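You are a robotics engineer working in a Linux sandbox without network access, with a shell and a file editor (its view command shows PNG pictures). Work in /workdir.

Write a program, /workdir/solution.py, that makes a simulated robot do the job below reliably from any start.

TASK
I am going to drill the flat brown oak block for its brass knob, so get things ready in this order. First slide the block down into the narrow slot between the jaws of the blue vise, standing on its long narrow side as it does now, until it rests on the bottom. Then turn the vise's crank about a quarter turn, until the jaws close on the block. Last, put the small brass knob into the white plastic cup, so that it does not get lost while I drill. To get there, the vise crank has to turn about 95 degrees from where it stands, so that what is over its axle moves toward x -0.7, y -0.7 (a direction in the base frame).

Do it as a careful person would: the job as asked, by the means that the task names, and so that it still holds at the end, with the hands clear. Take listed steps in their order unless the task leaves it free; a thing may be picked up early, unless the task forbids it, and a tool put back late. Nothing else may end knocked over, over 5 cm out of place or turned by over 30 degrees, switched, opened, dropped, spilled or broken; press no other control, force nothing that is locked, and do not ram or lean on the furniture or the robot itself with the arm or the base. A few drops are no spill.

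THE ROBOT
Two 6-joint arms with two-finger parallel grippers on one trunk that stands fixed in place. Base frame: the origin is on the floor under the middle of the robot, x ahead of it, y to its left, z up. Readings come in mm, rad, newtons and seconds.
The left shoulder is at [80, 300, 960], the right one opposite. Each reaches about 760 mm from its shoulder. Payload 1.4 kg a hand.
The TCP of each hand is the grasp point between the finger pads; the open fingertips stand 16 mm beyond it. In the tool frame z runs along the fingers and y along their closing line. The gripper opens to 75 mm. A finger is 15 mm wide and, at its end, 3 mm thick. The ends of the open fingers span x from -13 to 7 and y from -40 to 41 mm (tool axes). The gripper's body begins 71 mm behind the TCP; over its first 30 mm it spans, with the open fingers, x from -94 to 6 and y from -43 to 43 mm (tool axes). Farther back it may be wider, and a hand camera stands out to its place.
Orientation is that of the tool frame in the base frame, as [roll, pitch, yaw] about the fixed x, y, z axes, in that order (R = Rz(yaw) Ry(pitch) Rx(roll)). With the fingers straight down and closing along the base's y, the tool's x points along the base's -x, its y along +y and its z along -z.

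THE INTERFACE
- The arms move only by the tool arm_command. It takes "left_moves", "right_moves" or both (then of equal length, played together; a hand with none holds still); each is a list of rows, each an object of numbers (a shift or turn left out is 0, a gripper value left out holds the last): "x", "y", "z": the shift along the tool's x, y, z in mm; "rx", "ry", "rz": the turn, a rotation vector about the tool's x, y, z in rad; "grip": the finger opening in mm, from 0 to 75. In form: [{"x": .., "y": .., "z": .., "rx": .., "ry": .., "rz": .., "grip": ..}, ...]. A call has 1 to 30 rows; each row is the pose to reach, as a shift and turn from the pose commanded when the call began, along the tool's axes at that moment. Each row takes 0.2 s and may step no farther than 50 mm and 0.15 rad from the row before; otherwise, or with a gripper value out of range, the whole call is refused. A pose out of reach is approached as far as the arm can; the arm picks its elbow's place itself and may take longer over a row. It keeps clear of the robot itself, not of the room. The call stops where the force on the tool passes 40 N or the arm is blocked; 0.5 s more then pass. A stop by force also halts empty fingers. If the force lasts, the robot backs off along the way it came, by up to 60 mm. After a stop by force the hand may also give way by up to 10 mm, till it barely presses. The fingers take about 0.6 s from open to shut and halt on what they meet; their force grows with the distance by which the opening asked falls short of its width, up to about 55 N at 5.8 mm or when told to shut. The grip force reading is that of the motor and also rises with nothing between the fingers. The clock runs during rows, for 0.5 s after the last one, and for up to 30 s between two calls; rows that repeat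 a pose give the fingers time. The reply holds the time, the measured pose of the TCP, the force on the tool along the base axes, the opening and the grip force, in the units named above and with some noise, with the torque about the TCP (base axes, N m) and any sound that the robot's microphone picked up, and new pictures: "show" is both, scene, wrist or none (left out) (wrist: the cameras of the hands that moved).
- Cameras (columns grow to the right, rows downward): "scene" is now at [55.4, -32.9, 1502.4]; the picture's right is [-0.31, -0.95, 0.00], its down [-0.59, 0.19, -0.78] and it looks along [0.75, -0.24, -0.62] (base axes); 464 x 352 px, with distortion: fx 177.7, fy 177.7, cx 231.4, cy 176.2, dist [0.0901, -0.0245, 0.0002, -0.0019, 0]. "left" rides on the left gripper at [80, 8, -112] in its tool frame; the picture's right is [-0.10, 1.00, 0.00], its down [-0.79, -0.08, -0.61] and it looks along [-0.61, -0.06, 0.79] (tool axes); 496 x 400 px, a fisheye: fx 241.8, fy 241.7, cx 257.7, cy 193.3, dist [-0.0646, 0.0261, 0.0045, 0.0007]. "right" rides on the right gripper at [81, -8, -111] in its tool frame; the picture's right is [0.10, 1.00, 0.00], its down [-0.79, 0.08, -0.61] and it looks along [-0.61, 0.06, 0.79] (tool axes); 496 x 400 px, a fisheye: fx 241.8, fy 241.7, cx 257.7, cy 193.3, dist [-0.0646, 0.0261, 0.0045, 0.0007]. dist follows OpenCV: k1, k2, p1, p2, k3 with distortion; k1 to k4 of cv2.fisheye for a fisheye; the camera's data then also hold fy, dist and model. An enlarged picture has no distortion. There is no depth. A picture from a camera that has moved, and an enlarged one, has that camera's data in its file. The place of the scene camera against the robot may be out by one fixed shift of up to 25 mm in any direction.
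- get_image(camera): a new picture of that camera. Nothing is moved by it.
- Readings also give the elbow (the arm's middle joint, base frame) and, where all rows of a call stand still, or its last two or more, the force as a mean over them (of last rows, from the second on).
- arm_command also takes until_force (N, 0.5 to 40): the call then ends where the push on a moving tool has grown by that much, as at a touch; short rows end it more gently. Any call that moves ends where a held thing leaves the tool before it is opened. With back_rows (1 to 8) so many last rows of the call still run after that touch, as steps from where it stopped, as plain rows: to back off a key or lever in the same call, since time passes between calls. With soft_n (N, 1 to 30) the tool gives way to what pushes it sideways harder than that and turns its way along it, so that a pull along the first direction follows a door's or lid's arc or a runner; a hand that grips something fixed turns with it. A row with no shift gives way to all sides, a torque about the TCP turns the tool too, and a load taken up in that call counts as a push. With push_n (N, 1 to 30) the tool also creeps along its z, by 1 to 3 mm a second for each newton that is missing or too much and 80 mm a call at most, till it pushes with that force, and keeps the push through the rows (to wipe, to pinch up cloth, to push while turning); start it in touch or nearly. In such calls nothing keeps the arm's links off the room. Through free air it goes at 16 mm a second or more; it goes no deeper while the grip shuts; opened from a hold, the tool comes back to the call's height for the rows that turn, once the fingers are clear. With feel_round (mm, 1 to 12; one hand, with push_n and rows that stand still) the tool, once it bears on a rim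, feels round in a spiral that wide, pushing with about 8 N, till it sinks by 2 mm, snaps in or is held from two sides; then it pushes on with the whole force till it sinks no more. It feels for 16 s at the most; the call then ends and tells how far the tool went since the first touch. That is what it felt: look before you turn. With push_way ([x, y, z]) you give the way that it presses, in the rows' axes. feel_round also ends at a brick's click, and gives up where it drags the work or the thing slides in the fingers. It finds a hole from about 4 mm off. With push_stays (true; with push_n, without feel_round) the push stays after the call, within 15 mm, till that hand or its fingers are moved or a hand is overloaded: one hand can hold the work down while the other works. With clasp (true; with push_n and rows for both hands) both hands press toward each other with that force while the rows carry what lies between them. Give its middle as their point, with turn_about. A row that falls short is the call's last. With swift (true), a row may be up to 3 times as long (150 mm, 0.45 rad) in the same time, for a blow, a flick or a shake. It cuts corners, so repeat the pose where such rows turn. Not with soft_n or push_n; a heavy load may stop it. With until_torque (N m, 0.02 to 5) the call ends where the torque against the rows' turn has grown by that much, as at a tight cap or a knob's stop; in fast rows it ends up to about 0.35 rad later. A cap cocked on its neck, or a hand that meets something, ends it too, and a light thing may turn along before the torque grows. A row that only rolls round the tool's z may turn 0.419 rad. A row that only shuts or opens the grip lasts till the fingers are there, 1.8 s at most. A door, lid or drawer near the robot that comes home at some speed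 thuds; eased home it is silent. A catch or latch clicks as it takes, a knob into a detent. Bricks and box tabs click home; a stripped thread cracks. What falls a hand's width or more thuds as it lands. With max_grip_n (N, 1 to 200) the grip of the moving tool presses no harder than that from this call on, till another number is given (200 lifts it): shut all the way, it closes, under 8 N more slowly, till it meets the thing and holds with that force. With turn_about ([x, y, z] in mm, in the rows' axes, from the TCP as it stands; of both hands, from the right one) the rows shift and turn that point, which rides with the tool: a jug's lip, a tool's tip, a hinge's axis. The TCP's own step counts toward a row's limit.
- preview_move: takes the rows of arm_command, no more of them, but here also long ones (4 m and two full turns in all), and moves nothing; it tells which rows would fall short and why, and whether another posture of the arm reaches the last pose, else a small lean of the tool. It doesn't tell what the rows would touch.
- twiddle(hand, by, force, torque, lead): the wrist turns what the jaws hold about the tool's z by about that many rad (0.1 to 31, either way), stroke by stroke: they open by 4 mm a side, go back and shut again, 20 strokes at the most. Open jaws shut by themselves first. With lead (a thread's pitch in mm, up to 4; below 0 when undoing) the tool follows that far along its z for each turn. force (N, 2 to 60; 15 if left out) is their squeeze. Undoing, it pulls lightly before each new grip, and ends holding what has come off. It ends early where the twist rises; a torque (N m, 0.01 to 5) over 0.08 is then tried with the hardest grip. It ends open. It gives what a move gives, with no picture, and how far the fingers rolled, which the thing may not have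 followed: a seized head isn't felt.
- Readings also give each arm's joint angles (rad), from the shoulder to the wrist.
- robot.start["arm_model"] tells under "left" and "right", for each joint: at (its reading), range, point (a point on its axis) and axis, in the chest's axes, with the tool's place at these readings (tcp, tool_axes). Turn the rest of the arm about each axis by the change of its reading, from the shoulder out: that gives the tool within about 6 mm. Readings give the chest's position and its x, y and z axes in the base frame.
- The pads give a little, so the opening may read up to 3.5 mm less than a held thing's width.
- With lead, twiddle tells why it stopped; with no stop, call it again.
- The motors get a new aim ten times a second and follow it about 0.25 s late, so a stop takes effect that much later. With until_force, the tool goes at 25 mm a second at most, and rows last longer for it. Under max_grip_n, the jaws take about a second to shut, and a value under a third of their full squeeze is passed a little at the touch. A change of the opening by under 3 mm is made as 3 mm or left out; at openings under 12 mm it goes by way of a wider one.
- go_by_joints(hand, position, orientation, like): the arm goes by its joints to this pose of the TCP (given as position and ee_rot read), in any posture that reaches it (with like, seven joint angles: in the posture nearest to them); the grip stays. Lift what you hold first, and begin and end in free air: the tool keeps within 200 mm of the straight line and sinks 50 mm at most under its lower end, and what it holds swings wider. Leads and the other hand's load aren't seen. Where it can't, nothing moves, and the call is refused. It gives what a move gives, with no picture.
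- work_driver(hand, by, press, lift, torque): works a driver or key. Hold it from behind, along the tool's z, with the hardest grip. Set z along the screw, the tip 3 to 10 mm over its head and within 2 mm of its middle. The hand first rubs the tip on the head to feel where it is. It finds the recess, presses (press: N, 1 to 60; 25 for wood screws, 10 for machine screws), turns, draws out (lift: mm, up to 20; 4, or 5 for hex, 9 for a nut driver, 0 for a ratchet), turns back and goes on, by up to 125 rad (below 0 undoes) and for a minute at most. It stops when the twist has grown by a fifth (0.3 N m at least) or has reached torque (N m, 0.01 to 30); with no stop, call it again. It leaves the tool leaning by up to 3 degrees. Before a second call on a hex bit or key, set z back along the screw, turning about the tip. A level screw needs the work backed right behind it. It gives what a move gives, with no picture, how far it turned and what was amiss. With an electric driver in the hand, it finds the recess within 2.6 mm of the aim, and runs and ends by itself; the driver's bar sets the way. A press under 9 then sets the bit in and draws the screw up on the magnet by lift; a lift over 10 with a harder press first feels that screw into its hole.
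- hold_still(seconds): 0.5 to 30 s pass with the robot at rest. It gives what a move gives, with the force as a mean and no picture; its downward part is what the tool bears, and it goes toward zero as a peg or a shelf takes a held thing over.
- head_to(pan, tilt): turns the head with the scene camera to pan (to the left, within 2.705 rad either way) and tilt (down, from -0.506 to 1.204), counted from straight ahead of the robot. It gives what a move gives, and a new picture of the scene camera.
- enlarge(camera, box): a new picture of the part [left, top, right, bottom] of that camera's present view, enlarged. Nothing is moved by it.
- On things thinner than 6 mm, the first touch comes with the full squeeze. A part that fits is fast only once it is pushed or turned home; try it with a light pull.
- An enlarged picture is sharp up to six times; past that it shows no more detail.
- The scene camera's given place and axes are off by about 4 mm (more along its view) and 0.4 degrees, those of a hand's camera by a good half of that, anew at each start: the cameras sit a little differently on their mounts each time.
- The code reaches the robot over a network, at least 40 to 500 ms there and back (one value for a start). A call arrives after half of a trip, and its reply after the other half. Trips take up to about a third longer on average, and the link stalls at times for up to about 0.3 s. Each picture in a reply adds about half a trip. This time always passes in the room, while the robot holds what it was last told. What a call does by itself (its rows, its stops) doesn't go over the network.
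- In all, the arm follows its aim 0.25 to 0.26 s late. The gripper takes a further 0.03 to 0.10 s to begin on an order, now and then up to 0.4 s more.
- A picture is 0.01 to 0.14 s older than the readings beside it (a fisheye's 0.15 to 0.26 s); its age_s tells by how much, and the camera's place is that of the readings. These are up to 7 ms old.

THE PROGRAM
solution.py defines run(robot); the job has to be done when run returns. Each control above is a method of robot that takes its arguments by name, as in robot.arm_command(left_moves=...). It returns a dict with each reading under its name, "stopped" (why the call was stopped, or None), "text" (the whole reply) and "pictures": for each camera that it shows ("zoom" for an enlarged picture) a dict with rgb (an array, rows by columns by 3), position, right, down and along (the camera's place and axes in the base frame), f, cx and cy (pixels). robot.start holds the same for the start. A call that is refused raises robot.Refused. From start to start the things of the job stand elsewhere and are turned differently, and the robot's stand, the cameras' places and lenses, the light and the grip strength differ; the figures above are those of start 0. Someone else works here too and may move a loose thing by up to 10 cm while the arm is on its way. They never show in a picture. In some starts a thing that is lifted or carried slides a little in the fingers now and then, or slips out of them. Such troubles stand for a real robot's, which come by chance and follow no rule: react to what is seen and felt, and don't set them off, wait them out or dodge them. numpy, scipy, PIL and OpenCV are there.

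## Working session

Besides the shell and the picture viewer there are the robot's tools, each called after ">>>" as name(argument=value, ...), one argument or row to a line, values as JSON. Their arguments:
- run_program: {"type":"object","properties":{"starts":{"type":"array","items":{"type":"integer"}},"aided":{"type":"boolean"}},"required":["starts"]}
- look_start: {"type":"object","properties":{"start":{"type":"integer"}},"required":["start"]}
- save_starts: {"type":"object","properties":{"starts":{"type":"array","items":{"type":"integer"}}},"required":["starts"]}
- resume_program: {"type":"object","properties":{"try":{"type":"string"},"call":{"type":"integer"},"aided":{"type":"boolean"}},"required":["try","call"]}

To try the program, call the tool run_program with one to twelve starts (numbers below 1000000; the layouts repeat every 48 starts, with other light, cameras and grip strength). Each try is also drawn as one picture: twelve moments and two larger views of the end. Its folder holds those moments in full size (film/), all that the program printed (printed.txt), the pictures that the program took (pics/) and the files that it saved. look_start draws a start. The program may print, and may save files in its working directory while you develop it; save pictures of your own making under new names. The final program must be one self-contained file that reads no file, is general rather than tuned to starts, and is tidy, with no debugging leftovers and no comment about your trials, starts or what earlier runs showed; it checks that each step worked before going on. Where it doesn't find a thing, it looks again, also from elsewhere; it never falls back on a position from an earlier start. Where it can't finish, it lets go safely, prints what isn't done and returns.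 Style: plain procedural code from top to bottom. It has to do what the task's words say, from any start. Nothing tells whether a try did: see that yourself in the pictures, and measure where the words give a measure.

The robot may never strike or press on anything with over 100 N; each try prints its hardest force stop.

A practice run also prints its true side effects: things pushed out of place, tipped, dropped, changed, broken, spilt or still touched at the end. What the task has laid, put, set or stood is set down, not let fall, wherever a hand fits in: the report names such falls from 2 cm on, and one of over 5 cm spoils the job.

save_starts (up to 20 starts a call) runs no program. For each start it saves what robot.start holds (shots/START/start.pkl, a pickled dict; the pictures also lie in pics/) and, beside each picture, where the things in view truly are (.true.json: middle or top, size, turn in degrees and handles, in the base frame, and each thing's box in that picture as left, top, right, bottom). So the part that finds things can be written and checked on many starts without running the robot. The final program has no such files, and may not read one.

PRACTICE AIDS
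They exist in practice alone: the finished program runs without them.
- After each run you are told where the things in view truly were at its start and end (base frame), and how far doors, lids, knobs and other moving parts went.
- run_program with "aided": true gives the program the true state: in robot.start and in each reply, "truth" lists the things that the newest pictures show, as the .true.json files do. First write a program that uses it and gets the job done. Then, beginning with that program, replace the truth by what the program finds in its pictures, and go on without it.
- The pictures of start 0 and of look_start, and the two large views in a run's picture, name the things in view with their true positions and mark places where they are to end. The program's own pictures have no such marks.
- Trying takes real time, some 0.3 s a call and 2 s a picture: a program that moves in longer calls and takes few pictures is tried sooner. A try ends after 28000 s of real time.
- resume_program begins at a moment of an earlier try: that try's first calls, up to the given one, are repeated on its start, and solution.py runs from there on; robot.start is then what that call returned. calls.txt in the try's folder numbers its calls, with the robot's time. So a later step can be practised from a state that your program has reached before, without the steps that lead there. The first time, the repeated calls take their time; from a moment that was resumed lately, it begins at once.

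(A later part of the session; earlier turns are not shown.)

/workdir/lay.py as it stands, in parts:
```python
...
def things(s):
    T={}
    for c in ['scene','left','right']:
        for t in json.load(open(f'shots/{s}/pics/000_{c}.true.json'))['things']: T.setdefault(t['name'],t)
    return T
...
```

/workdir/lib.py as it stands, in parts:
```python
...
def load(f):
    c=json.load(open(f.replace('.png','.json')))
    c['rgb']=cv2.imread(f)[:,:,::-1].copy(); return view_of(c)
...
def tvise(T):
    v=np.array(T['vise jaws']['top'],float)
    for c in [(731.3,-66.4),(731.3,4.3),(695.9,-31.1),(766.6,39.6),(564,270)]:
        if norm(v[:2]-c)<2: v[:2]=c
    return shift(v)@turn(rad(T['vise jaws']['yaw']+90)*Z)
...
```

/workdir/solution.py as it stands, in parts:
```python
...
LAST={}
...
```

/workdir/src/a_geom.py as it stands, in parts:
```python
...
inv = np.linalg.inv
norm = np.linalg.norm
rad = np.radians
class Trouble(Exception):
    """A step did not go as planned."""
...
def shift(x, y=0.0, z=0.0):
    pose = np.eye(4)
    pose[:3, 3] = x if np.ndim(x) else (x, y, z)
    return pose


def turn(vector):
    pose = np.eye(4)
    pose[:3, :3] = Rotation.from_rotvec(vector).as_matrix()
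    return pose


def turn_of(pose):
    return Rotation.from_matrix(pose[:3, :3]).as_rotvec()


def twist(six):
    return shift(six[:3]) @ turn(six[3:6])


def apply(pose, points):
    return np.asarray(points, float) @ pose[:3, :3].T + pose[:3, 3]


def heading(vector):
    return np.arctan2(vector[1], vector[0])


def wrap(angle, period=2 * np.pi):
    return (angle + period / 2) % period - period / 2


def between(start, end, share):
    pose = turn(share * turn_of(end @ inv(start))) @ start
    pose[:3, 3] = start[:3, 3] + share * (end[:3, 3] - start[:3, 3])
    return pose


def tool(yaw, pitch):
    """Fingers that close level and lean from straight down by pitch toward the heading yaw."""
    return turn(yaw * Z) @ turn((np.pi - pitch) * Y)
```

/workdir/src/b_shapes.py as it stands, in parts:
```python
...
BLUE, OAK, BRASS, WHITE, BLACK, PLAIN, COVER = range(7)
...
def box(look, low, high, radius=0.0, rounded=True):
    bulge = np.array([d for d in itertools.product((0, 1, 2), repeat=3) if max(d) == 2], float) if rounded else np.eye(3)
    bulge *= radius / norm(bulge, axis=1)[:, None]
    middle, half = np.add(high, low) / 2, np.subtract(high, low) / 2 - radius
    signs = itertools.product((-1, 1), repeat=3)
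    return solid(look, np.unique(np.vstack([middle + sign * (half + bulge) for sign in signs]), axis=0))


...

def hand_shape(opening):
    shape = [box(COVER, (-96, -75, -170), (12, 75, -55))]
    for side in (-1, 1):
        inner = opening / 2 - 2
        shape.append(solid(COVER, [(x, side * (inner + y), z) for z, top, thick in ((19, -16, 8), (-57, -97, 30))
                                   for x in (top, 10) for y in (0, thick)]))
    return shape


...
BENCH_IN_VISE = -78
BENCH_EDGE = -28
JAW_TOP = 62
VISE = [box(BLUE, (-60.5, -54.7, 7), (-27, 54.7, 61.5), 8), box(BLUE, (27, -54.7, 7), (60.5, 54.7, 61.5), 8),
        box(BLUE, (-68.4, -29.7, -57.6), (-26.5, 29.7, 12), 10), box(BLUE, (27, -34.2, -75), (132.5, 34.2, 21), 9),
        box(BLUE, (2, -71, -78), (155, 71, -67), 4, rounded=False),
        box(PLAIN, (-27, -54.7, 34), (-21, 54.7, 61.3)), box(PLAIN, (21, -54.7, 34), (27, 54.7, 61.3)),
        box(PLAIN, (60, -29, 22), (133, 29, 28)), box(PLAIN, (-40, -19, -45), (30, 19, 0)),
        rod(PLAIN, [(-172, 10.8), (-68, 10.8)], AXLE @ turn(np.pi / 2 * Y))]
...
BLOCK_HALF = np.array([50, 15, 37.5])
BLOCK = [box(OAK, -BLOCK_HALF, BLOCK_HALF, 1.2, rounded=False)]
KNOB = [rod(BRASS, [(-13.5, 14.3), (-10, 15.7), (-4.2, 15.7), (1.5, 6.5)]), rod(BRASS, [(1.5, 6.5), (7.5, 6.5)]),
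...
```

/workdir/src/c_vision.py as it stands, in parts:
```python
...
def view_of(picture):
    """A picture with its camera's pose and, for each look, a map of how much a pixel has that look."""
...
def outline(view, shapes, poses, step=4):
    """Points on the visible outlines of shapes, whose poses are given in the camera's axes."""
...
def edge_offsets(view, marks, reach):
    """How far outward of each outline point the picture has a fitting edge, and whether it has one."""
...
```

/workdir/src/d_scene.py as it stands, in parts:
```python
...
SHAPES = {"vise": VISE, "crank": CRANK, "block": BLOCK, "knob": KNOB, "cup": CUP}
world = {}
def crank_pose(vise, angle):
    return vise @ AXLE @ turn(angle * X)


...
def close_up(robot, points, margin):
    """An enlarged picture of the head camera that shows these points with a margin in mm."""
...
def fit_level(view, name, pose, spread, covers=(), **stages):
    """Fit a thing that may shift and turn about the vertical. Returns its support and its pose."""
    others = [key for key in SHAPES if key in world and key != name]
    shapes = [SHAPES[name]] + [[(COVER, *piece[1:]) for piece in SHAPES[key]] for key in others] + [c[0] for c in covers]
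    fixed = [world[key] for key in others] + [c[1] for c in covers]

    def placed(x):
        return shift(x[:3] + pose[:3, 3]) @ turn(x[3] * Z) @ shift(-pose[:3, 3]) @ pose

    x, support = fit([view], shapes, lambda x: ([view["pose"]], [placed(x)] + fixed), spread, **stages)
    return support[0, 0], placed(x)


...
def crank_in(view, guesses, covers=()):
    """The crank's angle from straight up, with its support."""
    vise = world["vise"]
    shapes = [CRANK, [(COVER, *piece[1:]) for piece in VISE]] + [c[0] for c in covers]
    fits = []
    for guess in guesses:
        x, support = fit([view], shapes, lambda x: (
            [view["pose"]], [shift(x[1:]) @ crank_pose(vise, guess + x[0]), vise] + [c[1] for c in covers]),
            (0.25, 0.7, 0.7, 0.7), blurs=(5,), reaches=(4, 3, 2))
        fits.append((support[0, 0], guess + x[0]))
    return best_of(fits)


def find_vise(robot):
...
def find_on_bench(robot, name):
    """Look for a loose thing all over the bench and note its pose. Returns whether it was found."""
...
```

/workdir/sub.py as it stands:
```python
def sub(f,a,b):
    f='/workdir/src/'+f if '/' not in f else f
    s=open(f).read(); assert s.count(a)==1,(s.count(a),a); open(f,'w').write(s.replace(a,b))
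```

```bash
cd /workdir && sed -i 's/BLOCK_HALF, 1.2, rounded/BLOCK_HALF, 1.8, rounded/' src/b_shapes.py && cat runs/00[78]_start12/printed.txt | cut -c1-230 | grep -v "^    oak" | sed -n '7,14p;20,34p'; grep -h -o "'stopped[^,]*\|stopped: .*" runs/*/calls.txt | sort | uniq -c | sort -rn | head -8 | cut -c1-250; head -c 700 runs/007_start12/calls.txt; python3 -c "
import pickle; d=pickle.load(open('shots/0/start.pkl','rb')); print(list(d)); print(d['pictures']['left'].keys())"
```

```text
hold r [ 542. -114.  989.] err [0.9 0.5 4.7] [-0.1 -0.3  0.1] F [0.3, -0.2, 1.5] w 75.1 0.2 None 12.1
hold r [ 542. -114.  989.] err [0.9 0.5 4.6] [-0.1 -0.3  0.1] F [0.1, -0.6, 2.4] w 75.1 0.0 None 13.8
 r [ 572. -112.  939.] err [-4.  -2.5 -0.4] [-0.4  0.3 -0.1] F [-4.6, -1.8, 2.8] w 75.1 0.2 None 15.0
 r [ 612. -108.  939.] err [-3.  -1.1  4.4] [ 0.1 -0.7 -0.1] F [-6.6, -1.6, 1.6] w 75.1 0.0 None 16.3
 r [ 612. -108.  939.] err [-2.9 -0.6  2.6] [ 0.2 -0.5 -0. ] F [-3.8, -1.4, 0.8] w 29.5 56.1 None 18.7
t: 18.7
left_position: [230.9, 521.5, 1048.0]
left_ee_rot: [3.136, 0.295, -2.246]
left_joint angles: [-0.911, -0.044, 0.0, 1.585, 1.304, 1.571, -0.014]
left_elbow: [64.9, 307.1, 1223.9]
right_position: [609.2, -108.7, 941.6]
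right_ee_rot: [3.009, 1.545, 3.096]
right_contact_force: [-3.8, -1.4, 0.8]
right_mean force: [-3.85, -1.17, 1.07]
right_torque: [0.06, -0.13, -0.06]
right_gripper_width: 29.5
right_grip_force: 56.1
right_joint angles: [0.431, 0.627, 0.0, 1.991, -1.019, 1.913, 0.012]
right_elbow: [219.0, -227.0, 1173.9]
right joints allow a turn about the tool's z of: [1.92, -1.92]
chest position: [0.1, 0.1, 960.0]
chest axes: [[1.0, 0.0, 0.0], [0.0, 1.0, 0.0], [0.0, 0.0, 1.0]]
head pan, tilt: [-0.079, 0.702]
1 1.5 s go_by_joints
2 3.0 s go_by_joints
3 4.4 s head_to
4 4.8 s enlarge
5 6.8 s go_by_joints
6 7.1 s preview_move
7 8.4 s arm_command
8 10.3 s hold_still
9 12.1 s hold_still
10 13.8 s hold_still
11 15.0 s arm_command
12 16.3 s arm_command
13 16.7 s enlarge
14 18.7 s arm_command
15 19.1 s enlarge
16 21.3 s arm_command
17 21.7 s enlarge
18 23.8 s arm_command
19 25.3 s arm_command
20 25.7 s enlarge
21 27.0 s arm_command
22 27.4 s enlarge
23 28.5 s arm_command
24 28.9 s enlarge
25 30.0 s arm_command
26 30.4 s enlarge
27 31.9 s arm_command
28 32.3 s enlarge
29 33.8 s arm_command
30 34.1 s enlarge
31 35.2 s arm_command
32 35.6 s enlarge
33 36.7 s arm_command
34 37.1 s enlarge
35 39.0 s arm_comma['stopped', 'text', 't', 'left_position', 'left_ee_rot', 'left_contact_force', 'left_torque', 'left_gripper_width', 'left_grip_force', 'left_joint angles', 'left_elbow', 'right_position', 'right_ee_rot', 'right_contact_force', 'right_torque', 'right_gripper_width', 'right_grip_force', 'right_joint angles', 'right_elbow', 'chest position', 'chest axes', 'head pan, tilt', 'pictures', 'arm_model']
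dict_keys(['position', 'right', 'down', 'along', 'f', 'cx', 'cy', 'fy', 'dist', 'model', 'age_s', 'rgb'])
```

```bash
cd /workdir && for r in 007 008; do grep -h "^ r \|^hold\| r \[" runs/${r}_start12/printed.txt | cut -c1-260 | grep -A2 -B1 -v " None " | head -8; echo; done; grep -h -o -i "stopped.\{0,200\}" runs/*/printed.txt | cut -c1-120 | sed 's/[0-9.]\+/N/g' | sort | uniq -c | sort -rn | head
```

```text
 r [ 612. -108.  939.] err [-2.9 -0.6  2.6] [ 0.2 -0.5 -0. ] F [-3.8, -1.4, 0.8] w 29.5 56.1 None 18.7
 r [ 612. -108. 1089.] err [ -0.9   0.4 -37.2] [-0.3  0.7 -0. ] F [0.1, 0.0, 0.6] w 0.0 43.1 stopped in row 5 (right hand): the held thing left the tool; the commanded pose is now the measured one 21.3
 r [ 657.  -70. 1090.] err [-1.5  0.8  5.3] [ 0.3 -0.3  0. ] F [-10.8, -1.4, -2.1] w 0.0 43.1 None 23.8
 r [ 699.  -28. 1090.] err [-2.1 -2.9 10. ] [ 0.3 -0.5  0.3] F [-12.1, -4.4, -3.7] w 0.0 42.5 None 25.3

 r [ 612. -108.  999.] err [ -3.8  -1.4 -29.5] [-1.8  3.8 -0. ] F [0.1, 0.2, -4.5] w 29.5 55.3 None 26.1
 r [ 612. -108. 1039.] err [-0.2  0.5 -6.6] [-0.3  0.5  0. ] F [0.2, -0.3, -0.2] w 19.6 0.1 stopped in row 4 (right hand): the held thing left the tool; the commanded pose is now the measured one 27.8
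 r [ 612. -108. 1032.] err [-0.1  0.2 -0.2] [0.  0.  0.1] F [0.6, 0.6, 0.3] w 0.0 42.8 None 31.7
 r [ 612. -108. 1032.] err [-0.1  0.2 -0.2] [0.  0.  0.1] F [-0.2, -0.4, 0.5] w 0.0 43.6 None 35.8

      7 stopped in row N (left hand): the force on the tool passed its limit a
      3 stopped in row N (left hand): the force on the tool passed i
      2 stopped in row N (right hand): the held thing left the tool; the commanded pose is now the measured one N
      2 stopped in row N (left hand): the held thing left the tool; the comman
      1 stopped in row N (left hand): the held thing left the tool; 
```

```bash
cd /workdir && python3 - <<'E'
from sub import sub
sub('a_geom.py','pose[:3, :3] = Rotation.from_rotvec(vector).as_matrix()','pose[:3, :3] = cv2.Rodrigues(np.array(vector, float))[0]')
sub('a_geom.py','''def heading(''','''def turned(pose, vector, point=(0, 0, 0)):
    """The pose turned about one of its own points, by a turn that is given in the outer axes."""
    pivot = apply(pose, point)
    return shift(pivot) @ turn(vector) @ shift(-pivot) @ pose


def heading(''')
sub('d_scene.py','return shift(x[:3] + pose[:3, 3]) @ turn(x[3] * Z) @ shift(-pose[:3, 3]) @ pose','return shift(x[:3]) @ turned(pose, x[3] * Z)')
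E
cat > src/e_arm.py <<'E'

# ---------------------------------------------------------------- the arms

SIDE = {"left": 1, "right": -1}
JOINT_LOW = np.array([-2.57, -1.52, 0.25, -1.52, 0.1, -2.04])
JOINT_HIGH = np.array([3.0, 2.04, 3.04, 1.52, 3.04, 2.04])
JOINT_FRICTION = np.array([4, 10, 11, 8, 6, 5]) / 1000
JOINT_STIFFNESS = np.array([80, 80, 80, 10, 10, 10])
WRIST = np.array([-44, 0, -166.3])
UPPER_ARM, FOREARM = 264, 252.3

# For each arm: error is how far the hand truly lies from its reading (a shift, and a turn about the wrist);
# lag is how far each joint rests from its command apart from friction; way is the side friction holds it on.
arms = {hand: dict(error=np.zeros(6), lag=np.zeros(6), way=np.zeros(6), held=None) for hand in SIDE}


def chain(hand, q):
    """The places of elbow, end of the forearm and wrist, and the tool's pose, at these joint angles."""
    side = SIDE[hand]
    plane = shift(60, 300 * side, 960) @ turn(-side * q[0] * Z)
    slopes = np.array([np.pi / 2 - q[1], 1.811 - q[1] - q[2], np.pi / 2 - q[1] - q[2] - q[3]])
    links = np.c_[np.cos(slopes), np.zeros(3), np.sin(slopes)] * [[UPPER_ARM], [FOREARM], [74]]
    places = 20 * X + np.cumsum(links, axis=0)
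    wrist = turn(-(slopes[2] + np.pi / 2) * Y) @ turn(side * (q[4] - np.pi / 2) * X) @ turn(side * q[5] * Z)
    return apply(plane, places), plane @ shift(places[2]) @ wrist @ turn(np.pi * Y) @ shift(-WRIST)


def read_joints(hand, pose):
    """The joint angles at which the tool reads this pose, and how much reach is left there in mm."""
    side = SIDE[hand]
    wrist = apply(pose, WRIST) - (60, 300 * side, 960)
    local = turn(-heading(wrist) * Z) @ pose
    slope, swing = np.arctan2(local[2, 2], local[0, 2]), np.arcsin(np.clip(local[1, 2], -1, 1))
    roll = heading((turn(-swing * X) @ turn((slope + np.pi / 2) * Y) @ local @ turn(np.pi * Y))[:3, 0])
    out, up = np.hypot(*wrist[:2]) - 20 - 74 * np.cos(slope), wrist[2] - 74 * np.sin(slope)
    bend = np.arccos(np.clip((out ** 2 + up ** 2 - UPPER_ARM ** 2 - FOREARM ** 2) / (2 * UPPER_ARM * FOREARM), -1, 1))
    lean = np.pi / 2 - np.arctan2(up, out) - np.arctan2(FOREARM * np.sin(bend), UPPER_ARM + FOREARM * np.cos(bend))
    elbow = bend + 1.811 - np.pi / 2
    q = np.array([-side * heading(wrist), lean, elbow, wrap(np.pi / 2 - lean - elbow - slope),
                  np.pi / 2 + side * swing, side * roll])
    room = np.delete(np.minimum(q - JOINT_LOW, JOINT_HIGH - q), 2).min()
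    return q, min(UPPER_ARM + FOREARM - np.hypot(out, up), 150 * room)


def with_error(pose, error):
    return shift(error[:3]) @ turned(pose, error[3:], WRIST)


def joints_for(hand, pose):
    """Like read_joints, for the pose that the tool is truly to have."""
    return read_joints(hand, with_error(pose, -arms[hand]["error"]))


def tool_at(hand, q):
    return with_error(chain(hand, q)[1], arms[hand]["error"])


def tool_pose(hand):
    return tool_at(hand, arms[hand]["q"])


def note(reply):
    for hand, arm in arms.items():
        arm["read"] = shift(reply[hand + "_position"]) @ turn(Rotation.from_euler("xyz", reply[hand + "_ee_rot"]).as_rotvec())
        arm["q"] = np.delete(reply[hand + "_joint angles"], 2)
        arm["opening"] = reply[hand + "_gripper_width"]
        arm["force"] = np.array(reply[hand + "_contact_force"])
    return reply


def row_of(step):
    return dict(zip(("x", "y", "z", "rx", "ry", "rz"), np.r_[step[:3, 3], turn_of(step)].tolist()))


def force_lag(hand, q, point, force):
    """How far the joints have to be commanded ahead for a point of the tool to exert a force."""
    here = apply(chain(hand, q)[1], point)
    levers = np.array([apply(chain(hand, q + 1e-4 * axis)[1], point) - here for axis in np.eye(6)]) / 1e-4
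    return levers @ force / 1000 / JOINT_STIFFNESS


def send(robot, hand, commands, **options):
    """Command joint angles one after another. Raises Trouble if the robot stops on the way."""
    arm = arms[hand]
    poses = [arm["command"]]
    for q in commands:
        start, end = poses[-1], chain(hand, np.clip(q, JOINT_LOW, JOINT_HIGH))[1]
        rows = int(max(norm((end - start)[:3, 3]) / 45, norm(turn_of(inv(start) @ end)) / 0.14)) + 1
        poses += [between(start, end, (row + 1) / rows) for row in range(rows)]
    for first in range(1, len(poses), 30):
        batch = poses[first:first + 30]
        rows = [row_of(inv(arm["command"]) @ pose) for pose in batch]
        stopped = note(robot.arm_command(**{hand + "_moves": rows}, **options))["stopped"]
        arm["command"] = arm["read"] if stopped else batch[-1]
        if stopped:
            arm["lag"], arm["way"] = np.zeros(6), np.zeros(6)
            raise Trouble(stopped)


def follow(robot, hand, path, free=True, **options):
    """Move through joint angles, commanding ahead for load and friction. In free air the lag is learnt anew."""
    arm = arms[hand]
    commands = []
    for step, q in zip(np.diff([arm["q"]] + list(path), axis=0), path):
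        arm["way"] = np.clip(arm["way"] + step / 0.003, -1, 1)
        commands.append(np.clip(q + arm["lag"] + JOINT_FRICTION * arm["way"], JOINT_LOW, JOINT_HIGH))
    send(robot, hand, commands, **options)
    if free:
        arm["lag"] = np.clip(commands[-1] - arm["q"] - JOINT_FRICTION * arm["way"], -0.1, 0.1)


def move(robot, hand, goal, step=25, within=3.0, tries=2, free=True, **options):
    """Take the tool straight to a pose, and correct until it reads within so many mm of it."""
    for _ in range(tries):
        start = tool_pose(hand)
        rows = int(max(norm((goal - start)[:3, 3]), 250 * norm(turn_of(inv(start) @ goal))) / step) + 1
        path = [joints_for(hand, between(start, goal, (row + 1) / rows)) for row in range(rows)]
        if path[-1][1] < -6:
            raise Trouble("a pose is out of the arm's reach")
        follow(robot, hand, [q for q, _ in path], free, **options)
        miss = inv(goal) @ tool_pose(hand)
        if max(norm(miss[:3, 3]), 80 * norm(turn_of(miss))) < within:
            break


def set_grip(robot, hand, opening, **options):
    arm = arms[hand]
    if note(robot.arm_command(**{hand + "_moves": [{"grip": float(opening)}]}, **options))["stopped"]:
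        arm["command"] = arm["read"]
    return arm["opening"]


# ---------------------------------------------------------------- keeping clear

def hand_balls(hand, opening):
    """Balls (x, y, z, radius) that enclose fingers, gripper and camera."""
    finger = [(-3, 1, 10, 7), (-5, 3, -4, 11), (-7, 6, -24, 13), (-26, 6, -24, 13),
              (-8, 9, -48, 15), (-42, 9, -44, 15), (-76, 9, -54, 16)]
    balls = [(x, side * (opening / 2 + y), z, r) for x, y, z, r in finger for side in (-1, 1)]
    balls += [(x, y, -82, 19) for x in (-11, -44, -77) for y in (-42, 0, 42)]
    balls += [(-44, 0, -130, 42), (-44, 0, -170, 45), (-95, 0, -125, 24), (20, 0, -125, 12), (50, 0, -125, 12)]
    return np.array(balls + [(82, 8 * SIDE[hand], -117, 16)], float)


def obstacles(apart=()):
    """Boxes (inverse pose, low corner, high corner) round the furniture and the things that are known."""
    top = BENCH_IN_VISE
    fixed = [((BENCH_EDGE, -1200, top - 42), (700, 120, top)), ((-15, -1200, -900), (700, 120, top)),
             ((270, -1200, top), (700, 120, top + 230)), ((-130, 135, -900), (700, 700, top + 15)),
             ((-61, -55, 7), (61, 55, JAW_TOP)), ((-69, -34, -58), (134, 34, 29)),
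             ((0, -72, top), (156, 72, top + 18)), ((-173, -11, -39), (-60, 11, -17))]
    boxes = [(inv(world["vise"]), low, high) for low, high in fixed]
    loose = {"crank": [((-224, -11, 64), (-158, 11, 86)), ((-170, -6, 0), (-157, 6, 70))],
             "block": [(-BLOCK_HALF, BLOCK_HALF)], "knob": [((-15, -15, -14), (15, 15, 14))],
             "cup": [((-42, -24, -50), (42, 24, 50)), ((-24, -42, -50), (24, 42, 50)), ((-34, -34, -50), (34, 34, 50))]}
    boxes += [(inv(world[name]), low, high) for name in loose if name in world and name not in apart
              for low, high in loose[name]]
    return [np.array(part, float) for part in zip(*boxes)]


def gap(points, boxes):
    """Each point's distance from the nearest box."""
    poses, low, high = boxes
    local = points @ poses[:, :3, :3].transpose(0, 2, 1) + poses[:, None, :3, 3]
    return norm(np.maximum(np.maximum(low[:, None] - local, local - high[:, None]), 0), axis=2).min(axis=0)


def clearance(hand, q, boxes, opening=75, fingers=True):
    """How far hand and forearm stay from the boxes at these joint angles."""
    places, pose = chain(hand, q)
    balls = hand_balls(hand, opening)[0 if fingers else 14:]
    links = np.vstack([np.linspace(places[0], places[1], 4), places[1:].mean(axis=0)]) + arms[hand]["error"][:3]
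    points = np.vstack([apply(with_error(pose, arms[hand]["error"]), balls[:, :3]), links])
    return (gap(points, boxes) - np.r_[balls[:, 3], np.full(len(links), 45)]).min()


def leeway(hand, poses, boxes, **hand_state):
    """The least of clearance and spare reach over some poses."""
    least = np.inf
    for pose in poses:
        q, spare = joints_for(hand, pose)
        least = min(least, spare if spare < 0 else min(spare, clearance(hand, q, boxes, **hand_state)))
    return least


def travel(robot, hand, goal):
    """Go to joint angles by a way that is raised as far as it takes to pass well clear of everything."""
    start, boxes = arms[hand]["q"], obstacles()
    ways = []
    for rise in (0, 0.08, 0.16, 0.26, 0.38):
        lift = np.array([0, -rise, 0, rise, 0, 0])
        stops = [start, start + lift, goal + lift, goal] if rise else [start, goal]
        path = np.vstack([np.linspace(a, b, int(np.abs((b - a) * (1.5, 1.3, 1, 0.7, 0.7, 0.6)).max() / 0.075) + 2)[1:]
                          for a, b in zip(stops, stops[1:])])
        room = np.array([clearance(hand, q, boxes) for q in path])
        ways.append((np.maximum(45 - room, 0).max() + 0.1 * np.maximum(45 - room, 0).sum() + 10 * rise, path))
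    follow(robot, hand, min(ways, key=lambda way: way[0])[1])


def park_pose(hand):
    return shift(230, 520 * SIDE[hand], 1050) @ tool(0.9 * SIDE[hand], 0.3)


def park(robot, hand):
    goal = read_joints(hand, park_pose(hand))[0]
    if np.abs(goal - arms[hand]["q"]).max() > 0.1:
        travel(robot, hand, goal)


def raise_and_park_both(robot):
    note(robot.start)
    rises = {hand + "_moves": [row_of(shift(arm["read"][2, :3] * rise)) for rise in (40, 80, 120, 150)]
             for hand, arm in arms.items()}
    robot.arm_command(**rises)
    for hand, arm in arms.items():
        arm["command"] = park_pose(hand)
        angles = Rotation.from_matrix(arm["command"][:3, :3]).as_euler("xyz")
        if note(robot.go_by_joints(hand=hand, position=arm["command"][:3, 3].tolist(), orientation=angles.tolist()))["stopped"]:
            arm["command"] = arm["read"]


# ---------------------------------------------------------------- looking with a hand's camera

BENCH_TOP = [box(COVER, (BENCH_EDGE, -1000, BENCH_IN_VISE - 40), (600, 110, BENCH_IN_VISE - 1))]


def sight(robot, hand, name, first=False, overhead=False):
    """Fit a thing and the vise in the hand's picture, and with overhead in the head camera's too.

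    This corrects the hand's error and the thing's pose, or how it sits in the hand if it is held.
    Returns the thing's support in the hand's picture; with little support nothing is changed.
    """
    arm = arms[hand]
    held = arm["held"] is not None and arm["held"][0] == name
    views = [view_of(robot.get_image(camera=hand)["pictures"][hand])]
    mount, read = inv(arm["read"]) @ views[0]["pose"], chain(hand, arm["q"])[1]
    if overhead:
        views.append(close_up(robot, [tool_pose(hand)[:3, 3], world["vise"][:3, 3] + 30 * Z], 75))
    others = [key for key in SHAPES if key in world and key not in (name, "vise", "crank")]
    shapes = [SHAPES[name], VISE, hand_shape(arm["opening"]), BENCH_TOP] + [covering(SHAPES[key]) for key in others]
    fixed = [world[key] for key in others]
    if arm["held"] is not None and not held:
        shapes.append(covering(SHAPES[arm["held"][0]]))

    def layout(x):
        pose = with_error(read, arm["error"] + x[:6])
        if held:
            thing = pose @ twist(x[6:]) @ arm["held"][1]
        elif name == "crank":
            thing = shift(x[6:9]) @ world[name] @ turn(x[9] * X)
        else:
            thing = shift(x[6:9]) @ turned(world[name], x[9] * Z)
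        carried = [pose @ arm["held"][1]] if arm["held"] is not None and not held else []
        return [pose @ mount] + [view["pose"] for view in views[1:]], [thing, world["vise"], pose, world["vise"]] + fixed + carried

    spread = [14, 14, 14, 0.05, 0.05, 0.05] if first else [4, 4, 4, 0.015, 0.015, 0.015]
    spread += [4, 1.5, 4, 0.025, 0.08, 0.025] if held else [0.7, 0.7, 0.7, 0.03] if name == "crank" else [3, 3, 1.5, 0.03]
    x, support = fit(views, shapes, layout, spread, blurs=(8, 4) if first else (5,))
    if support[0, 0] > 0.45:
        poses = layout(x)[1]
        arm["error"] = arm["error"] + x[:6]
        if held:
            arm["held"] = name, inv(poses[2]) @ poses[0]
        else:
            world[name] = poses[0]
    return support[0, 0]


def must_see(robot, hand, name, **options):
    if sight(robot, hand, name, **options) <= 0.45 and sight(robot, hand, name, **dict(options, first=True)) <= 0.45:
        raise Trouble(f"the {name} is not where it was")

E
python3 - <<'E'
from sub import sub
sub('b_shapes.py','def hand_shape(','''def covering(shape):
    return [(COVER, corners, planes) for _, corners, planes in shape]


def hand_shape(''')
sub('d_scene.py','[[(COVER, *piece[1:]) for piece in SHAPES[key]] for key in others]','[covering(SHAPES[key]) for key in others]')
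sub('d_scene.py','[(COVER, *piece[1:]) for piece in VISE]','covering(VISE)')
E
cat > src/f_block.py <<'E'

# ---------------------------------------------------------------- the block

END_GRIP = shift(-44, 0, 30)
BLOCK_WEIGHT = 1.5


def standing(block):
    return abs(block[2, 2]) > 0.95


def ends_of(block):
    """The standing block's two level frames, x along its length."""
    return [shift(block[:3, 3]) @ turn((heading(block[:3, 0]) + half) * Z) for half in (0, np.pi)]


def in_slot(short, height, across=0.0):
    """The block's pose so far short of the slot's middle and so high over its floor."""
    return world["vise"] @ shift(across, -short, BLOCK_HALF[2] + height) @ turn(np.pi / 2 * Z)


def slot_grip():
    """The tool's pose on the block with which the arm reaches the slot: level, on the top strip of the near end."""
    grips = [END_GRIP @ tool(0, rad(pitch)) for pitch in (88, 92, 96, 100)]
    return max(grips, key=lambda grip: min(joints_for("right", in_slot(5, 0) @ grip)[1], 25))


def approach_of(grip):
    """Poses relative to the block on the way to a grip: two to look from, and the grip."""
    if grip[2, 2] > -0.2:
        return [shift(-85, 0, 35) @ grip, shift(-45, 0, 3) @ grip, grip]
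    return [shift(0, 0, 55) @ grip @ shift(0, 0, -45), shift(0, 0, 20) @ grip @ shift(0, 0, -30), grip]


def grip_leeway(block, grip):
    return leeway("right", [block @ pose for pose in approach_of(grip)[::-1]] + [shift(25 * Z) @ block @ grip], obstacles(["block"]))


def block_corners(block):
    return apply(block, [(x, y, -20) for x in (-50, -25, 0, 25, 50) for y in (-15, 15)])


def turning_plan():
    """A slanting grip on the block's top, and where to set it down so that the level grip fits."""
    vise, level, boxes = world["vise"], slot_grip(), obstacles(["block"])
    grips = []
    for end, askew, pitch, back in itertools.product(ends_of(world["block"]), rad((0, 10, -10, 20, -20)),
                                                     rad((40, 50, 56, 62)), (10, 25, 38)):
        grip = shift(-back, 0, 22) @ tool(askew, pitch)
        if joints_for("right", end @ grip)[1] > 5:
            rating = min(grip_leeway(end, grip), 22) - 35 * abs(askew) - 0.05 * back
            grips.append((rating, end, grip, shift(-back, 0, 22) @ tool(0, pitch)))
    if not grips or max(grip[0] for grip in grips) < 0:
        raise Trouble("the block can't be gripped where it stands")
    _, end, grip, square = max(grips, key=lambda grip: grip[0])
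    here = inv(vise) @ end
    places = []
    for along, yaw in itertools.product(np.arange(-380, -140, 20), rad((-10, 5, 20, 35))):
        place = vise @ shift(30, along, here[2, 3]) @ turn(yaw * Z)
        way = [shift(20 * Z) @ between(end, place, share) for share in (0.25, 0.5, 0.75)] + [place]
        room = min(grip_leeway(place, level), grip_leeway(place, square) + 5, leeway("right", [pose @ square for pose in way], boxes) + 10,
                   min(gap(block_corners(pose), [part[4:] for part in boxes]).min() for pose in way))
        places.append((min(room, 25) - 0.03 * abs(along - here[1, 3]) - 4 * norm(turn_of(inv(end) @ place)), place))
    return end, grip, max(places, key=lambda place: place[0])[1]


def take_block(robot, end, grip):
    """Close the right hand on the standing block, looking at it on the way there."""
    arm = arms["right"]
    world["block"] = end
    far, near, _ = approach_of(grip)
    set_grip(robot, "right", 75)
    travel(robot, "right", joints_for("right", end @ far)[0])
    must_see(robot, "right", "block", first=True)
    move(robot, "right", world["block"] @ near)
    must_see(robot, "right", "block")
    for _ in range(3):
        move(robot, "right", world["block"] @ grip, step=12, within=1.5, tries=3)
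        must_see(robot, "right", "block")
        if norm((inv(world["block"] @ grip) @ tool_pose("right"))[:3, 3]) < 2.5:
            break
    if not 26 < set_grip(robot, "right", 0, max_grip_n=200) < 33:
        raise Trouble("the fingers did not close on the block's faces")
    pose, block = tool_pose("right"), world.pop("block")
    seat = inv(pose) @ turned(block, wrap(heading(pose[:3, 1]) - heading(block[:3, 1])) * Z)
    seat[1, 3] = 0
    arm["held"] = "block", seat
    bear(BLOCK_WEIGHT)


def bear(weight):
    """Allow for the right hand taking up, or being relieved of, the weight of what it holds."""
    arm = arms["right"]
    arm["lag"] = arm["lag"] + force_lag("right", arm["q"], arm["held"][1][:3, 3], weight * Z)


def held_pose():
    return tool_pose("right") @ arms["right"]["held"][1]


def carry(robot, goal, **options):
    move(robot, "right", goal @ inv(arms["right"]["held"][1]), **options)


def let_go(robot, opening=75):
    arm = arms["right"]
    name, pose = arm["held"][0], held_pose()
    set_grip(robot, "right", opening)
    arm["held"], world[name] = None, pose


def set_down(robot, place):
    """Lower the held block onto its place until that bears it."""
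    carry(robot, shift(5 * Z) @ place, step=8, within=2)
    bear(-BLOCK_WEIGHT)
    carry(robot, shift(-3 * Z) @ place, step=3, tries=1, free=False)


def turn_block(robot):
    end, grip, place = turning_plan()
    take_block(robot, end, grip)
    carry(robot, shift(20 * Z) @ ends_of(held_pose())[0], step=10, tries=1)
    carry(robot, shift(20 * Z) @ place, step=18, tries=1)
    must_see(robot, "right", "block", overhead=True)
    set_down(robot, place)
    let_go(robot)
    move(robot, "right", shift(50 * Z) @ tool_pose("right") @ shift(0, 0, -45), step=15, tries=1)


def nearest_reach(least, height):
    """How far short of the slot's middle the held block has to stay at this height."""
    grip = inv(arms["right"]["held"][1])
    return next((short for short in range(least, 80, 2) if joints_for("right", in_slot(short, height, 2) @ grip)[1] > 4), 80)


def align_in_slot(robot, least, height, across, within):
    for _ in range(4):
        goal = in_slot(nearest_reach(least, height), height, across)
        carry(robot, goal, step=10, within=within / 2)
        must_see(robot, "right", "block", overhead=True)
        corners = apply(inv(goal) @ held_pose(), [(x, 0, -BLOCK_HALF[2]) for x in (-50, 50)])
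        if np.abs(corners[:, 1]).max() < within:
            return
    if np.abs(corners[:, 1]).max() > 2 * within:
        raise Trouble("the block can't be lined up with the slot")


def slide_into_slot(robot):
    start = ends_of(held_pose())[0]
    over = in_slot(110, JAW_TOP + 14)
    carry(robot, shift(0, 0, 40) @ start, step=12, tries=1)
    carry(robot, shift(0, 0, over[2, 3] - start[2, 3]) @ start, step=20, tries=1)
    carry(robot, over, step=20)
    must_see(robot, "right", "block", first=True, overhead=True)
    align_in_slot(robot, 35, JAW_TOP + 10, 0, 2.5)
    align_in_slot(robot, 20, 40, 0, 3)
    align_in_slot(robot, 0, 12, 2, 3)
    short = nearest_reach(0, 0)
    set_down(robot, in_slot(short, 0, 4))
    carry(robot, in_slot(short, -3, 8), step=3, tries=1, free=False)
    must_see(robot, "right", "block", overhead=True)
    let_go(robot, 60)
    move(robot, "right", shift(12 * Z) @ tool_pose("right") @ shift(0, 0, -15), step=8, tries=1)
    move(robot, "right", shift(25 * Z) @ tool_pose("right") @ shift(0, 0, -70), tries=1)


def block_into_vise(robot):
    for _ in range(4):
        if not find_on_bench(robot, "block"):
            raise Trouble("the block is not to be seen")
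        grip = slot_grip()
        end = max(ends_of(world["block"]), key=lambda end: grip_leeway(end, grip))
        if grip_leeway(end, grip) > 15:
            take_block(robot, end, grip)
            slide_into_slot(robot)
            park(robot, "right")
            return
        turn_block(robot)
        park(robot, "right")

E
cat > t5.py <<'E'
from lib import *
from lay import things
for s in range(36):
    T=things(s); world.clear(); V=world['vise']=tvise(T); world['crank']=crank_pose(V,0); b=T['oak block']; world['block']=shift(b['centre'])@turn(rad(b['yaw'])*Z)
    for n,k in (('knob','cabinet knob'),('cup','oil measuring cup')):
        if k in T: world[n]=shift(T[k]['centre'])
    g=slot_grip(); lw=max(grip_leeway(e,g) for e in ends_of(world['block'])); t=time.time()
    print(s,'pitch %.0f'%np.degrees(np.arccos(-g[2,2])),'reach %.0f/%.0f'%(joints_for('right',in_slot(5,0)@g)[1],joints_for('right',in_slot(35,72)@g)[1]),'level %.0f'%lw,end=' ')
    if lw<=15:
        try:
            e,gr,pl=turning_plan(); r=inv(V)@pl
            print('turn: yaw %.0f askew %.0f pitch %.0f back %.0f lee %.0f'%(np.degrees(heading(e[:3,0])),np.degrees(heading(gr[:3,2])),np.degrees(np.arccos(-gr[2,2])),-gr[0,3],grip_leeway(e,gr)),'from a %.0f to a %.0f rel %.0f level %.0f'%((inv(V)@e)[1,3],r[1,3],np.degrees(heading(r[:3,0])),grip_leeway(pl,g)),'%.1fs'%(time.time()-t),end='')
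        except Trouble as x: print(x,end='')
    print()
E
python3 t5.py
```

```text
0 pitch 88 reach 68/65 level -16 turn: yaw 57 askew 0 pitch 56 back 10 lee 27 from a -166 to a -160 rel 35 level 56 0.3s
1 pitch 88 reach 53/53 level -16 turn: yaw 69 askew -20 pitch 50 back 25 lee 26 from a -153 to a -160 rel 35 level 56 0.2s
2 pitch 88 reach 68/65 level -16 turn: yaw 38 askew 0 pitch 40 back 10 lee 46 from a -250 to a -260 rel 35 level 41 0.3s
3 pitch 88 reach 94/92 level -16 turn: yaw 31 askew 0 pitch 50 back 10 lee 42 from a -128 to a -180 rel 35 level 55 0.3s
4 pitch 100 reach -10/-6 level 12 turn: yaw -13 askew 20 pitch 62 back 25 lee 25 from a -171 to a -160 rel 35 level 22 0.2s
5 pitch 88 reach 94/92 level -16 turn: yaw 46 askew 0 pitch 40 back 10 lee 37 from a -179 to a -180 rel 35 level 55 0.3s
6 pitch 88 reach 53/53 level -145 turn: yaw 72 askew 0 pitch 50 back 10 lee 22 from a -268 to a -260 rel 35 level 48 0.3s
7 pitch 88 reach 53/53 level 13 turn: yaw -34 askew 0 pitch 62 back 38 lee 23 from a -163 to a -160 rel 20 level 42 0.2s
8 pitch 88 reach 53/53 level -16 turn: yaw 42 askew 0 pitch 50 back 10 lee 30 from a -133 to a -160 rel 35 level 42 0.3s
9 pitch 88 reach 53/53 level 36 
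10 pitch 100 reach 24/35 level -20 turn: yaw 24 askew 0 pitch 40 back 10 lee 39 from a -254 to a -220 rel 35 level -3 0.2s
11 pitch 88 reach 68/65 level -206 the block can't be gripped where it stands
12 pitch 88 reach 53/53 level 37 
13 pitch 88 reach 94/92 level -16 turn: yaw 49 askew 0 pitch 40 back 10 lee 46 from a -272 to a -280 rel 35 level 38 0.3s
14 pitch 88 reach 53/53 level 22 
15 pitch 88 reach 53/53 level -204 turn: yaw 90 askew -20 pitch 62 back 10 lee 13 from a -176 to a -180 rel 35 level 56 0.2s
16 pitch 88 reach 53/53 level 34 
17 pitch 88 reach 68/65 level -200 turn: yaw 75 askew -10 pitch 62 back 10 lee 26 from a -211 to a -220 rel 35 level 49 0.2s
18 pitch 88 reach 53/53 level -16 turn: yaw 34 askew 0 pitch 50 back 10 lee 30 from a -169 to a -160 rel 35 level 56 0.3s
19 pitch 100 reach 24/35 level -37 turn: yaw 45 askew 0 pitch 40 back 10 lee 46 from a -297 to a -220 rel 35 level -3 0.2s
20 pitch 88 reach 94/92 level 26 
21 pitch 100 reach 24/35 level -16 turn: yaw 48 askew 0 pitch 50 back 38 lee 23 from a -221 to a -160 rel 35 level 20 0.2s
22 pitch 88 reach 94/92 level -16 the block can't be gripped where it stands
23 pitch 88 reach 53/53 level -16 turn: yaw 45 askew 0 pitch 62 back 38 lee 8 from a -203 to a -160 rel 20 level 42 0.3s
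24 pitch 100 reach -10/-6 level -115 turn: yaw 90 askew -10 pitch 62 back 25 lee 26 from a -291 to a -160 rel 20 level 26 0.2s
25 pitch 88 reach 68/65 level 35 
26 pitch 100 reach -10/-6 level -188 the block can't be gripped where it stands
27 pitch 88 reach 94/92 level -169 turn: yaw 73 askew -10 pitch 40 back 25 lee 22 from a -224 to a -220 rel 35 level 46 0.2s
28 pitch 88 reach 53/53 level -16 turn: yaw 68 askew -10 pitch 62 back 10 lee 26 from a -141 to a -160 rel 35 level 56 0.2s
29 pitch 88 reach 53/53 level -16 turn: yaw 65 askew 0 pitch 50 back 38 lee 18 from a -193 to a -200 rel 35 level 56 0.2s
30 pitch 88 reach 68/65 level -209 the block can't be gripped where it stands
31 pitch 88 reach 53/53 level -16 turn: yaw 57 askew 0 pitch 50 back 10 lee 35 from a -208 to a -200 rel 35 level 56 0.2s
32 pitch 88 reach 53/53 level -105 turn: yaw 81 askew -20 pitch 62 back 25 lee 26 from a -141 to a -160 rel 35 level 43 0.2s
33 pitch 88 reach 53/53 level -180 turn: yaw 76 askew -10 pitch 40 back 10 lee 23 from a -355 to a -360 rel 35 level 35 0.2s
34 pitch 88 reach 94/92 level -16 turn: yaw 45 askew 0 pitch 56 back 38 lee 15 from a -141 to a -380 rel 35 level 35 0.3s
35 pitch 88 reach 53/53 level -12 turn: yaw 28 askew 0 pitch 40 back 10 lee 46 from a -215 to a -220 rel 35 level 56 0.3s
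```

```bash
cd /workdir && python3 - <<'E'
from sub import sub
sub('f_block.py','''def grip_leeway(block, grip):
    return leeway("right", [block @ pose for pose in approach_of(grip)[::-1]] + [shift(25 * Z) @ block @ grip], obstacles(["block"]))
''','''def opening_for(grip):
    return min(75, 58 + 40 * abs(heading(grip[:3, 2])))


def grip_leeway(block, grip):
    poses = [block @ pose for pose in approach_of(grip)] + [shift(25 * Z) @ block @ grip]
    return leeway("right", poses, obstacles(["block"]), opening=opening_for(grip))
''')
sub('f_block.py','''rad((0, 10, -10, 20, -20)),
                                                     rad((40, 50, 56, 62)), (10, 25, 38)):''','''rad((0, 10, -10, 20, -20, 30, -30)),
                                                     rad((20, 30, 40, 48, 55, 62)), (0, 12, 25, 38)):''')
sub('f_block.py','set_grip(robot, "right", 75)\n    travel','set_grip(robot, "right", opening_for(grip))\n    travel')
sub('f_block.py','@ grip)[1], 25))','@ grip)[1], 16))')
sub('f_block.py','def let_go(robot, opening=75):','def let_go(robot, opening=55):')
sub('f_block.py','let_go(robot, 60)','let_go(robot)')
sub('f_block.py','min(grip_leeway(end, grip), 22) - 35 * abs(askew)','min(grip_leeway(end, grip), 20) - 30 * abs(askew)')
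sub('f_block.py','max(grip[0] for grip in grips) < 0','max(grip[0] for grip in grips) < -10')
sub('f_block.py','rad((-10, 5, 20, 35))','rad((-10, 5, 20, 35, 45))')
E
python3 t5.py | awk '$1==4||$1==7||$1==10||$1==11||$1==15||$1==19||$1==21||$1==22||$1==23||$1==24||$1==26||$1==29||$1==30||$1==34||$1==1||$1==32'
```

```text
1 pitch 88 reach 53/53 level -16 turn: yaw 69 askew -10 pitch 55 back 12 lee 17 from a -153 to a -160 rel 45 level 36 0.3s
4 pitch 100 reach -10/-6 level 12 turn: yaw -13 askew 20 pitch 62 back 12 lee 19 from a -171 to a -160 rel 45 level 23 0.3s
7 pitch 88 reach 53/53 level 13 turn: yaw -34 askew 0 pitch 62 back 25 lee 21 from a -163 to a -160 rel 20 level 42 0.4s
10 pitch 92 reach 16/22 level -16 turn: yaw 24 askew 0 pitch 40 back -0 lee 31 from a -254 to a -260 rel 45 level 28 0.4s
11 pitch 88 reach 68/65 level -206 the block can't be gripped where it stands
15 pitch 88 reach 53/53 level -204 turn: yaw 90 askew -30 pitch 55 back -0 lee 21 from a -176 to a -180 rel 45 level 36 0.3s
19 pitch 92 reach 16/22 level -16 turn: yaw 45 askew 0 pitch 40 back -0 lee 46 from a -297 to a -260 rel 45 level 28 0.5s
21 pitch 92 reach 16/22 level -16 turn: yaw 48 askew 0 pitch 48 back -0 lee 21 from a -221 to a -220 rel 45 level 32 0.4s
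22 pitch 88 reach 94/92 level -16 turn: yaw 45 askew 0 pitch 40 back -0 lee 4 from a -147 to a -220 rel 45 level 36 0.5s
23 pitch 88 reach 53/53 level -16 turn: yaw 45 askew 0 pitch 62 back 38 lee 16 from a -203 to a -160 rel 20 level 42 0.4s
24 pitch 100 reach -10/-6 level -115 turn: yaw 90 askew -10 pitch 62 back 25 lee 26 from a -291 to a -160 rel 20 level 26 0.3s
26 pitch 100 reach -10/-6 level -188 turn: yaw 99 askew -30 pitch 55 back -0 lee 25 from a -326 to a -200 rel 20 level 15 0.3s
29 pitch 88 reach 53/53 level -16 turn: yaw 65 askew 0 pitch 55 back -0 lee 18 from a -193 to a -200 rel 45 level 36 0.4s
30 pitch 88 reach 68/65 level -209 the block can't be gripped where it stands
32 pitch 88 reach 53/53 level -105 turn: yaw 81 askew -20 pitch 62 back 25 lee 26 from a -141 to a -160 rel 45 level 36 0.3s
34 pitch 88 reach 94/92 level -16 turn: yaw 45 askew 0 pitch 55 back 38 lee 21 from a -141 to a -380 rel 45 level 35 0.5s
```

```bash
cd /workdir && cat > src/z_run.py <<'E'

def survey(robot):
    find_vise(robot)
    view = close_up(robot, apply(world["vise"], [(-190, -90, -110), (-190, 90, 60)]), 50)
    support, angle = crank_in(view, rad(np.arange(-180, 180, 30)))
    if support < 0.6:
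        raise Trouble("the crank is not to be seen")
    world["crank"] = crank_pose(world["vise"], angle)
    for name in ("cup", "knob"):
        find_on_bench(robot, name)


def run(robot):
    raise_and_park_both(robot)
    survey(robot)
    block_into_vise(robot)
E
cat > hooks.py <<'E'

# ---- DEV HOOKS
import time as _time, traceback as _tb
np.set_printoptions(suppress=True,precision=1,linewidth=200)
TR={}; NOW=[0]; NC=[0]; LAST={}
class Spy:
    def __init__(s,r): s.r=r; s.start=r.start; s.Refused=r.Refused; s.take(r.start)
    def take(s,x):
        t=x.get('truth')
        if t:
            for y in (t.get('things',t) if isinstance(t,dict) else t): TR[y['name']]=dict(y,t=x.get('t',NOW[0]))
        NOW[0]=x.get('t',NOW[0])
        if x.get('stopped'): P('STOP',x['stopped'][:110])
        return x
    def __getattr__(s,k):
        def f(**a): NC[0]+=1; return s.take(getattr(s.r,k)(**a))
        return f
LOG=[]
def P(*a):
    LOG.append('%5.1f c%d '%(NOW[0],NC[0])+' '.join(str(x) for x in a)); open('log.txt','a').write(LOG[-1]+'\n')
def tv():
    t=TR['vise jaws']; v=np.array(t['top'],float)
    for c in [(731.3,-66.4),(731.3,4.3),(695.9,-31.1),(766.6,39.6)]:
        if norm(v[:2]-c)<2: v[:2]=c
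    return shift(v)@turn(rad(t['yaw']+90)*Z)
KEY={'block':'oak block','knob':'cabinet knob','cup':'oil measuring cup'}
def belief(name):
    h=arms['right']['held']; p=held_pose() if h and h[0]==name else world.get(name)
    if p is None: return '-'
    q=inv(world['vise'])@p
    if name=='crank': return 'angle %.1f'%np.degrees(turn_of(q)[0])+(' true %s jaw %s'%(TR['vise crank']['now'],TR.get('vise jaw',{}).get('now')) if 'vise crank' in TR else '')
    s='%s'%q[:3,3]+(' yaw %.1f tilt %.1f'%(np.degrees(wrap(heading(q[:3,0])-np.pi/2,np.pi)),np.degrees(np.arccos(min(1,abs(q[2,2]))))) if name=='block' else '')
    t=TR.get(KEY[name])
    if t and 'vise jaws' in TR:
        s+=' | true %s'%apply(inv(tv()),t['centre'])+(' yaw %.0f tilt %.0f'%(np.degrees(wrap(rad(t['yaw'])-heading(tv()[:3,1]),np.pi)),t.get('tilt',0)) if name=='block' else '')+(' old' if NOW[0]-t['t']>1.5 else '')
    return s
def draw(v,shapes,poses,cam):
    im=np.asarray(v['rgb'])[:,:,::-1].copy(); m=outline(v,shapes,inv(cam)@np.array(poses),5)
    if len(m['body']):
        o,g=edge_offsets(v,m,2.5)
        for u,k in zip(m['pixel'],g&(abs(o)<2)): cv2.circle(im,(int(round(u[0]*4)),int(round(u[1]*4))),4,(0,255,0) if k else (0,0,255),-1,cv2.LINE_AA,2)
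    return im
_fit=fit
def fit(views,shapes,layout,*a,**k):
    x,s=_fit(views,shapes,layout,*a,**k); LAST.update(views=views,shapes=shapes,lay=layout(x),x=x,s=s); return x,s
def snap(tag):
    for i,(v,c) in enumerate(zip(LAST['views'],LAST['lay'][0])): cv2.imwrite('o%03d_%s%d.png'%(NC[0],tag,i),draw(v,LAST['shapes'],LAST['lay'][1],c))
def hook(name,after=None,before=None):
    if name not in globals(): return
    g=globals()[name]
    def f(*a,**k):
        if before: before(*a,**k)
        try: r=g(*a,**k)
        except Trouble as e:
            if not getattr(e,'told',0): P('TROUBLE in',name,str(e)[:80]); e.told=1
            raise
        if after: after(r,*a,**k)
        return r
    globals()[name]=f
def _sight(r,robot,hand,name,**k):
    e=arms[hand]['error']; P('sight',name,'sup',' '.join('%.2f'%x for x in LAST['s'][:,:2].ravel()),'d',LAST['x'][:3],'err',e[:3],np.degrees(e[3:]),belief(name)); snap(name)
def _move(r,robot,hand,goal,**k):
    m=tool_pose(hand); P('  move',apply(inv(world['vise']),goal[:3,3]).round(),'miss',inv(world['vise'])[:3,:3]@(m-goal)[:3,3],'%.1f'%np.degrees(norm(turn_of(inv(m)@goal))),'lag',(1000*arms[hand]['lag']).round(),'F',arms[hand]['force'].round())
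hook('sight',_sight); hook('move',_move)
hook('find_on_bench',lambda r,robot,name:P('find',name,r,belief(name)))
hook('set_grip',lambda r,robot,hand,o,**k:P('grip',o,'->',r))
hook('travel',lambda r,robot,hand,q:P('travel',hand,(1000*(q-arms[hand]['q'])).round()))
hook('turning_plan',lambda r:P('plan askew %.0f pitch %.0f back %.0f to'%(np.degrees(heading(r[1][:3,2])),np.degrees(np.arccos(-r[1][2,2])),-r[1][0,3]),(inv(world['vise'])@r[2])[:3,3]))
hook('let_go',lambda r,*a,**k:P('released'))
for _n in ('take_block','slide_into_slot','block_into_vise','survey','turn_crank','knob_into_cup'): hook(_n)
_run=run
def run(robot):
    robot=Spy(robot)
    try: _run(robot)
    except Exception: P(_tb.format_exc()[-900:]); print(LOG[-1][-300:])
    P('end'); print('t %.0f calls %d'%(NOW[0],NC[0]),'; '.join(l for l in LOG if 'TROUBLE' in l or 'STOP' in l)[:500])
E
cat > build.sh <<'E'
#!/bin/bash
cd /workdir; cat src/[a-z]_*.py > solution.py; [ "$1" = final ] || cat hooks.py $1 >> solution.py; python3 -m py_compile solution.py && wc -l solution.py
E
chmod +x build.sh; ./build.sh
```

```text
1035 solution.py
```

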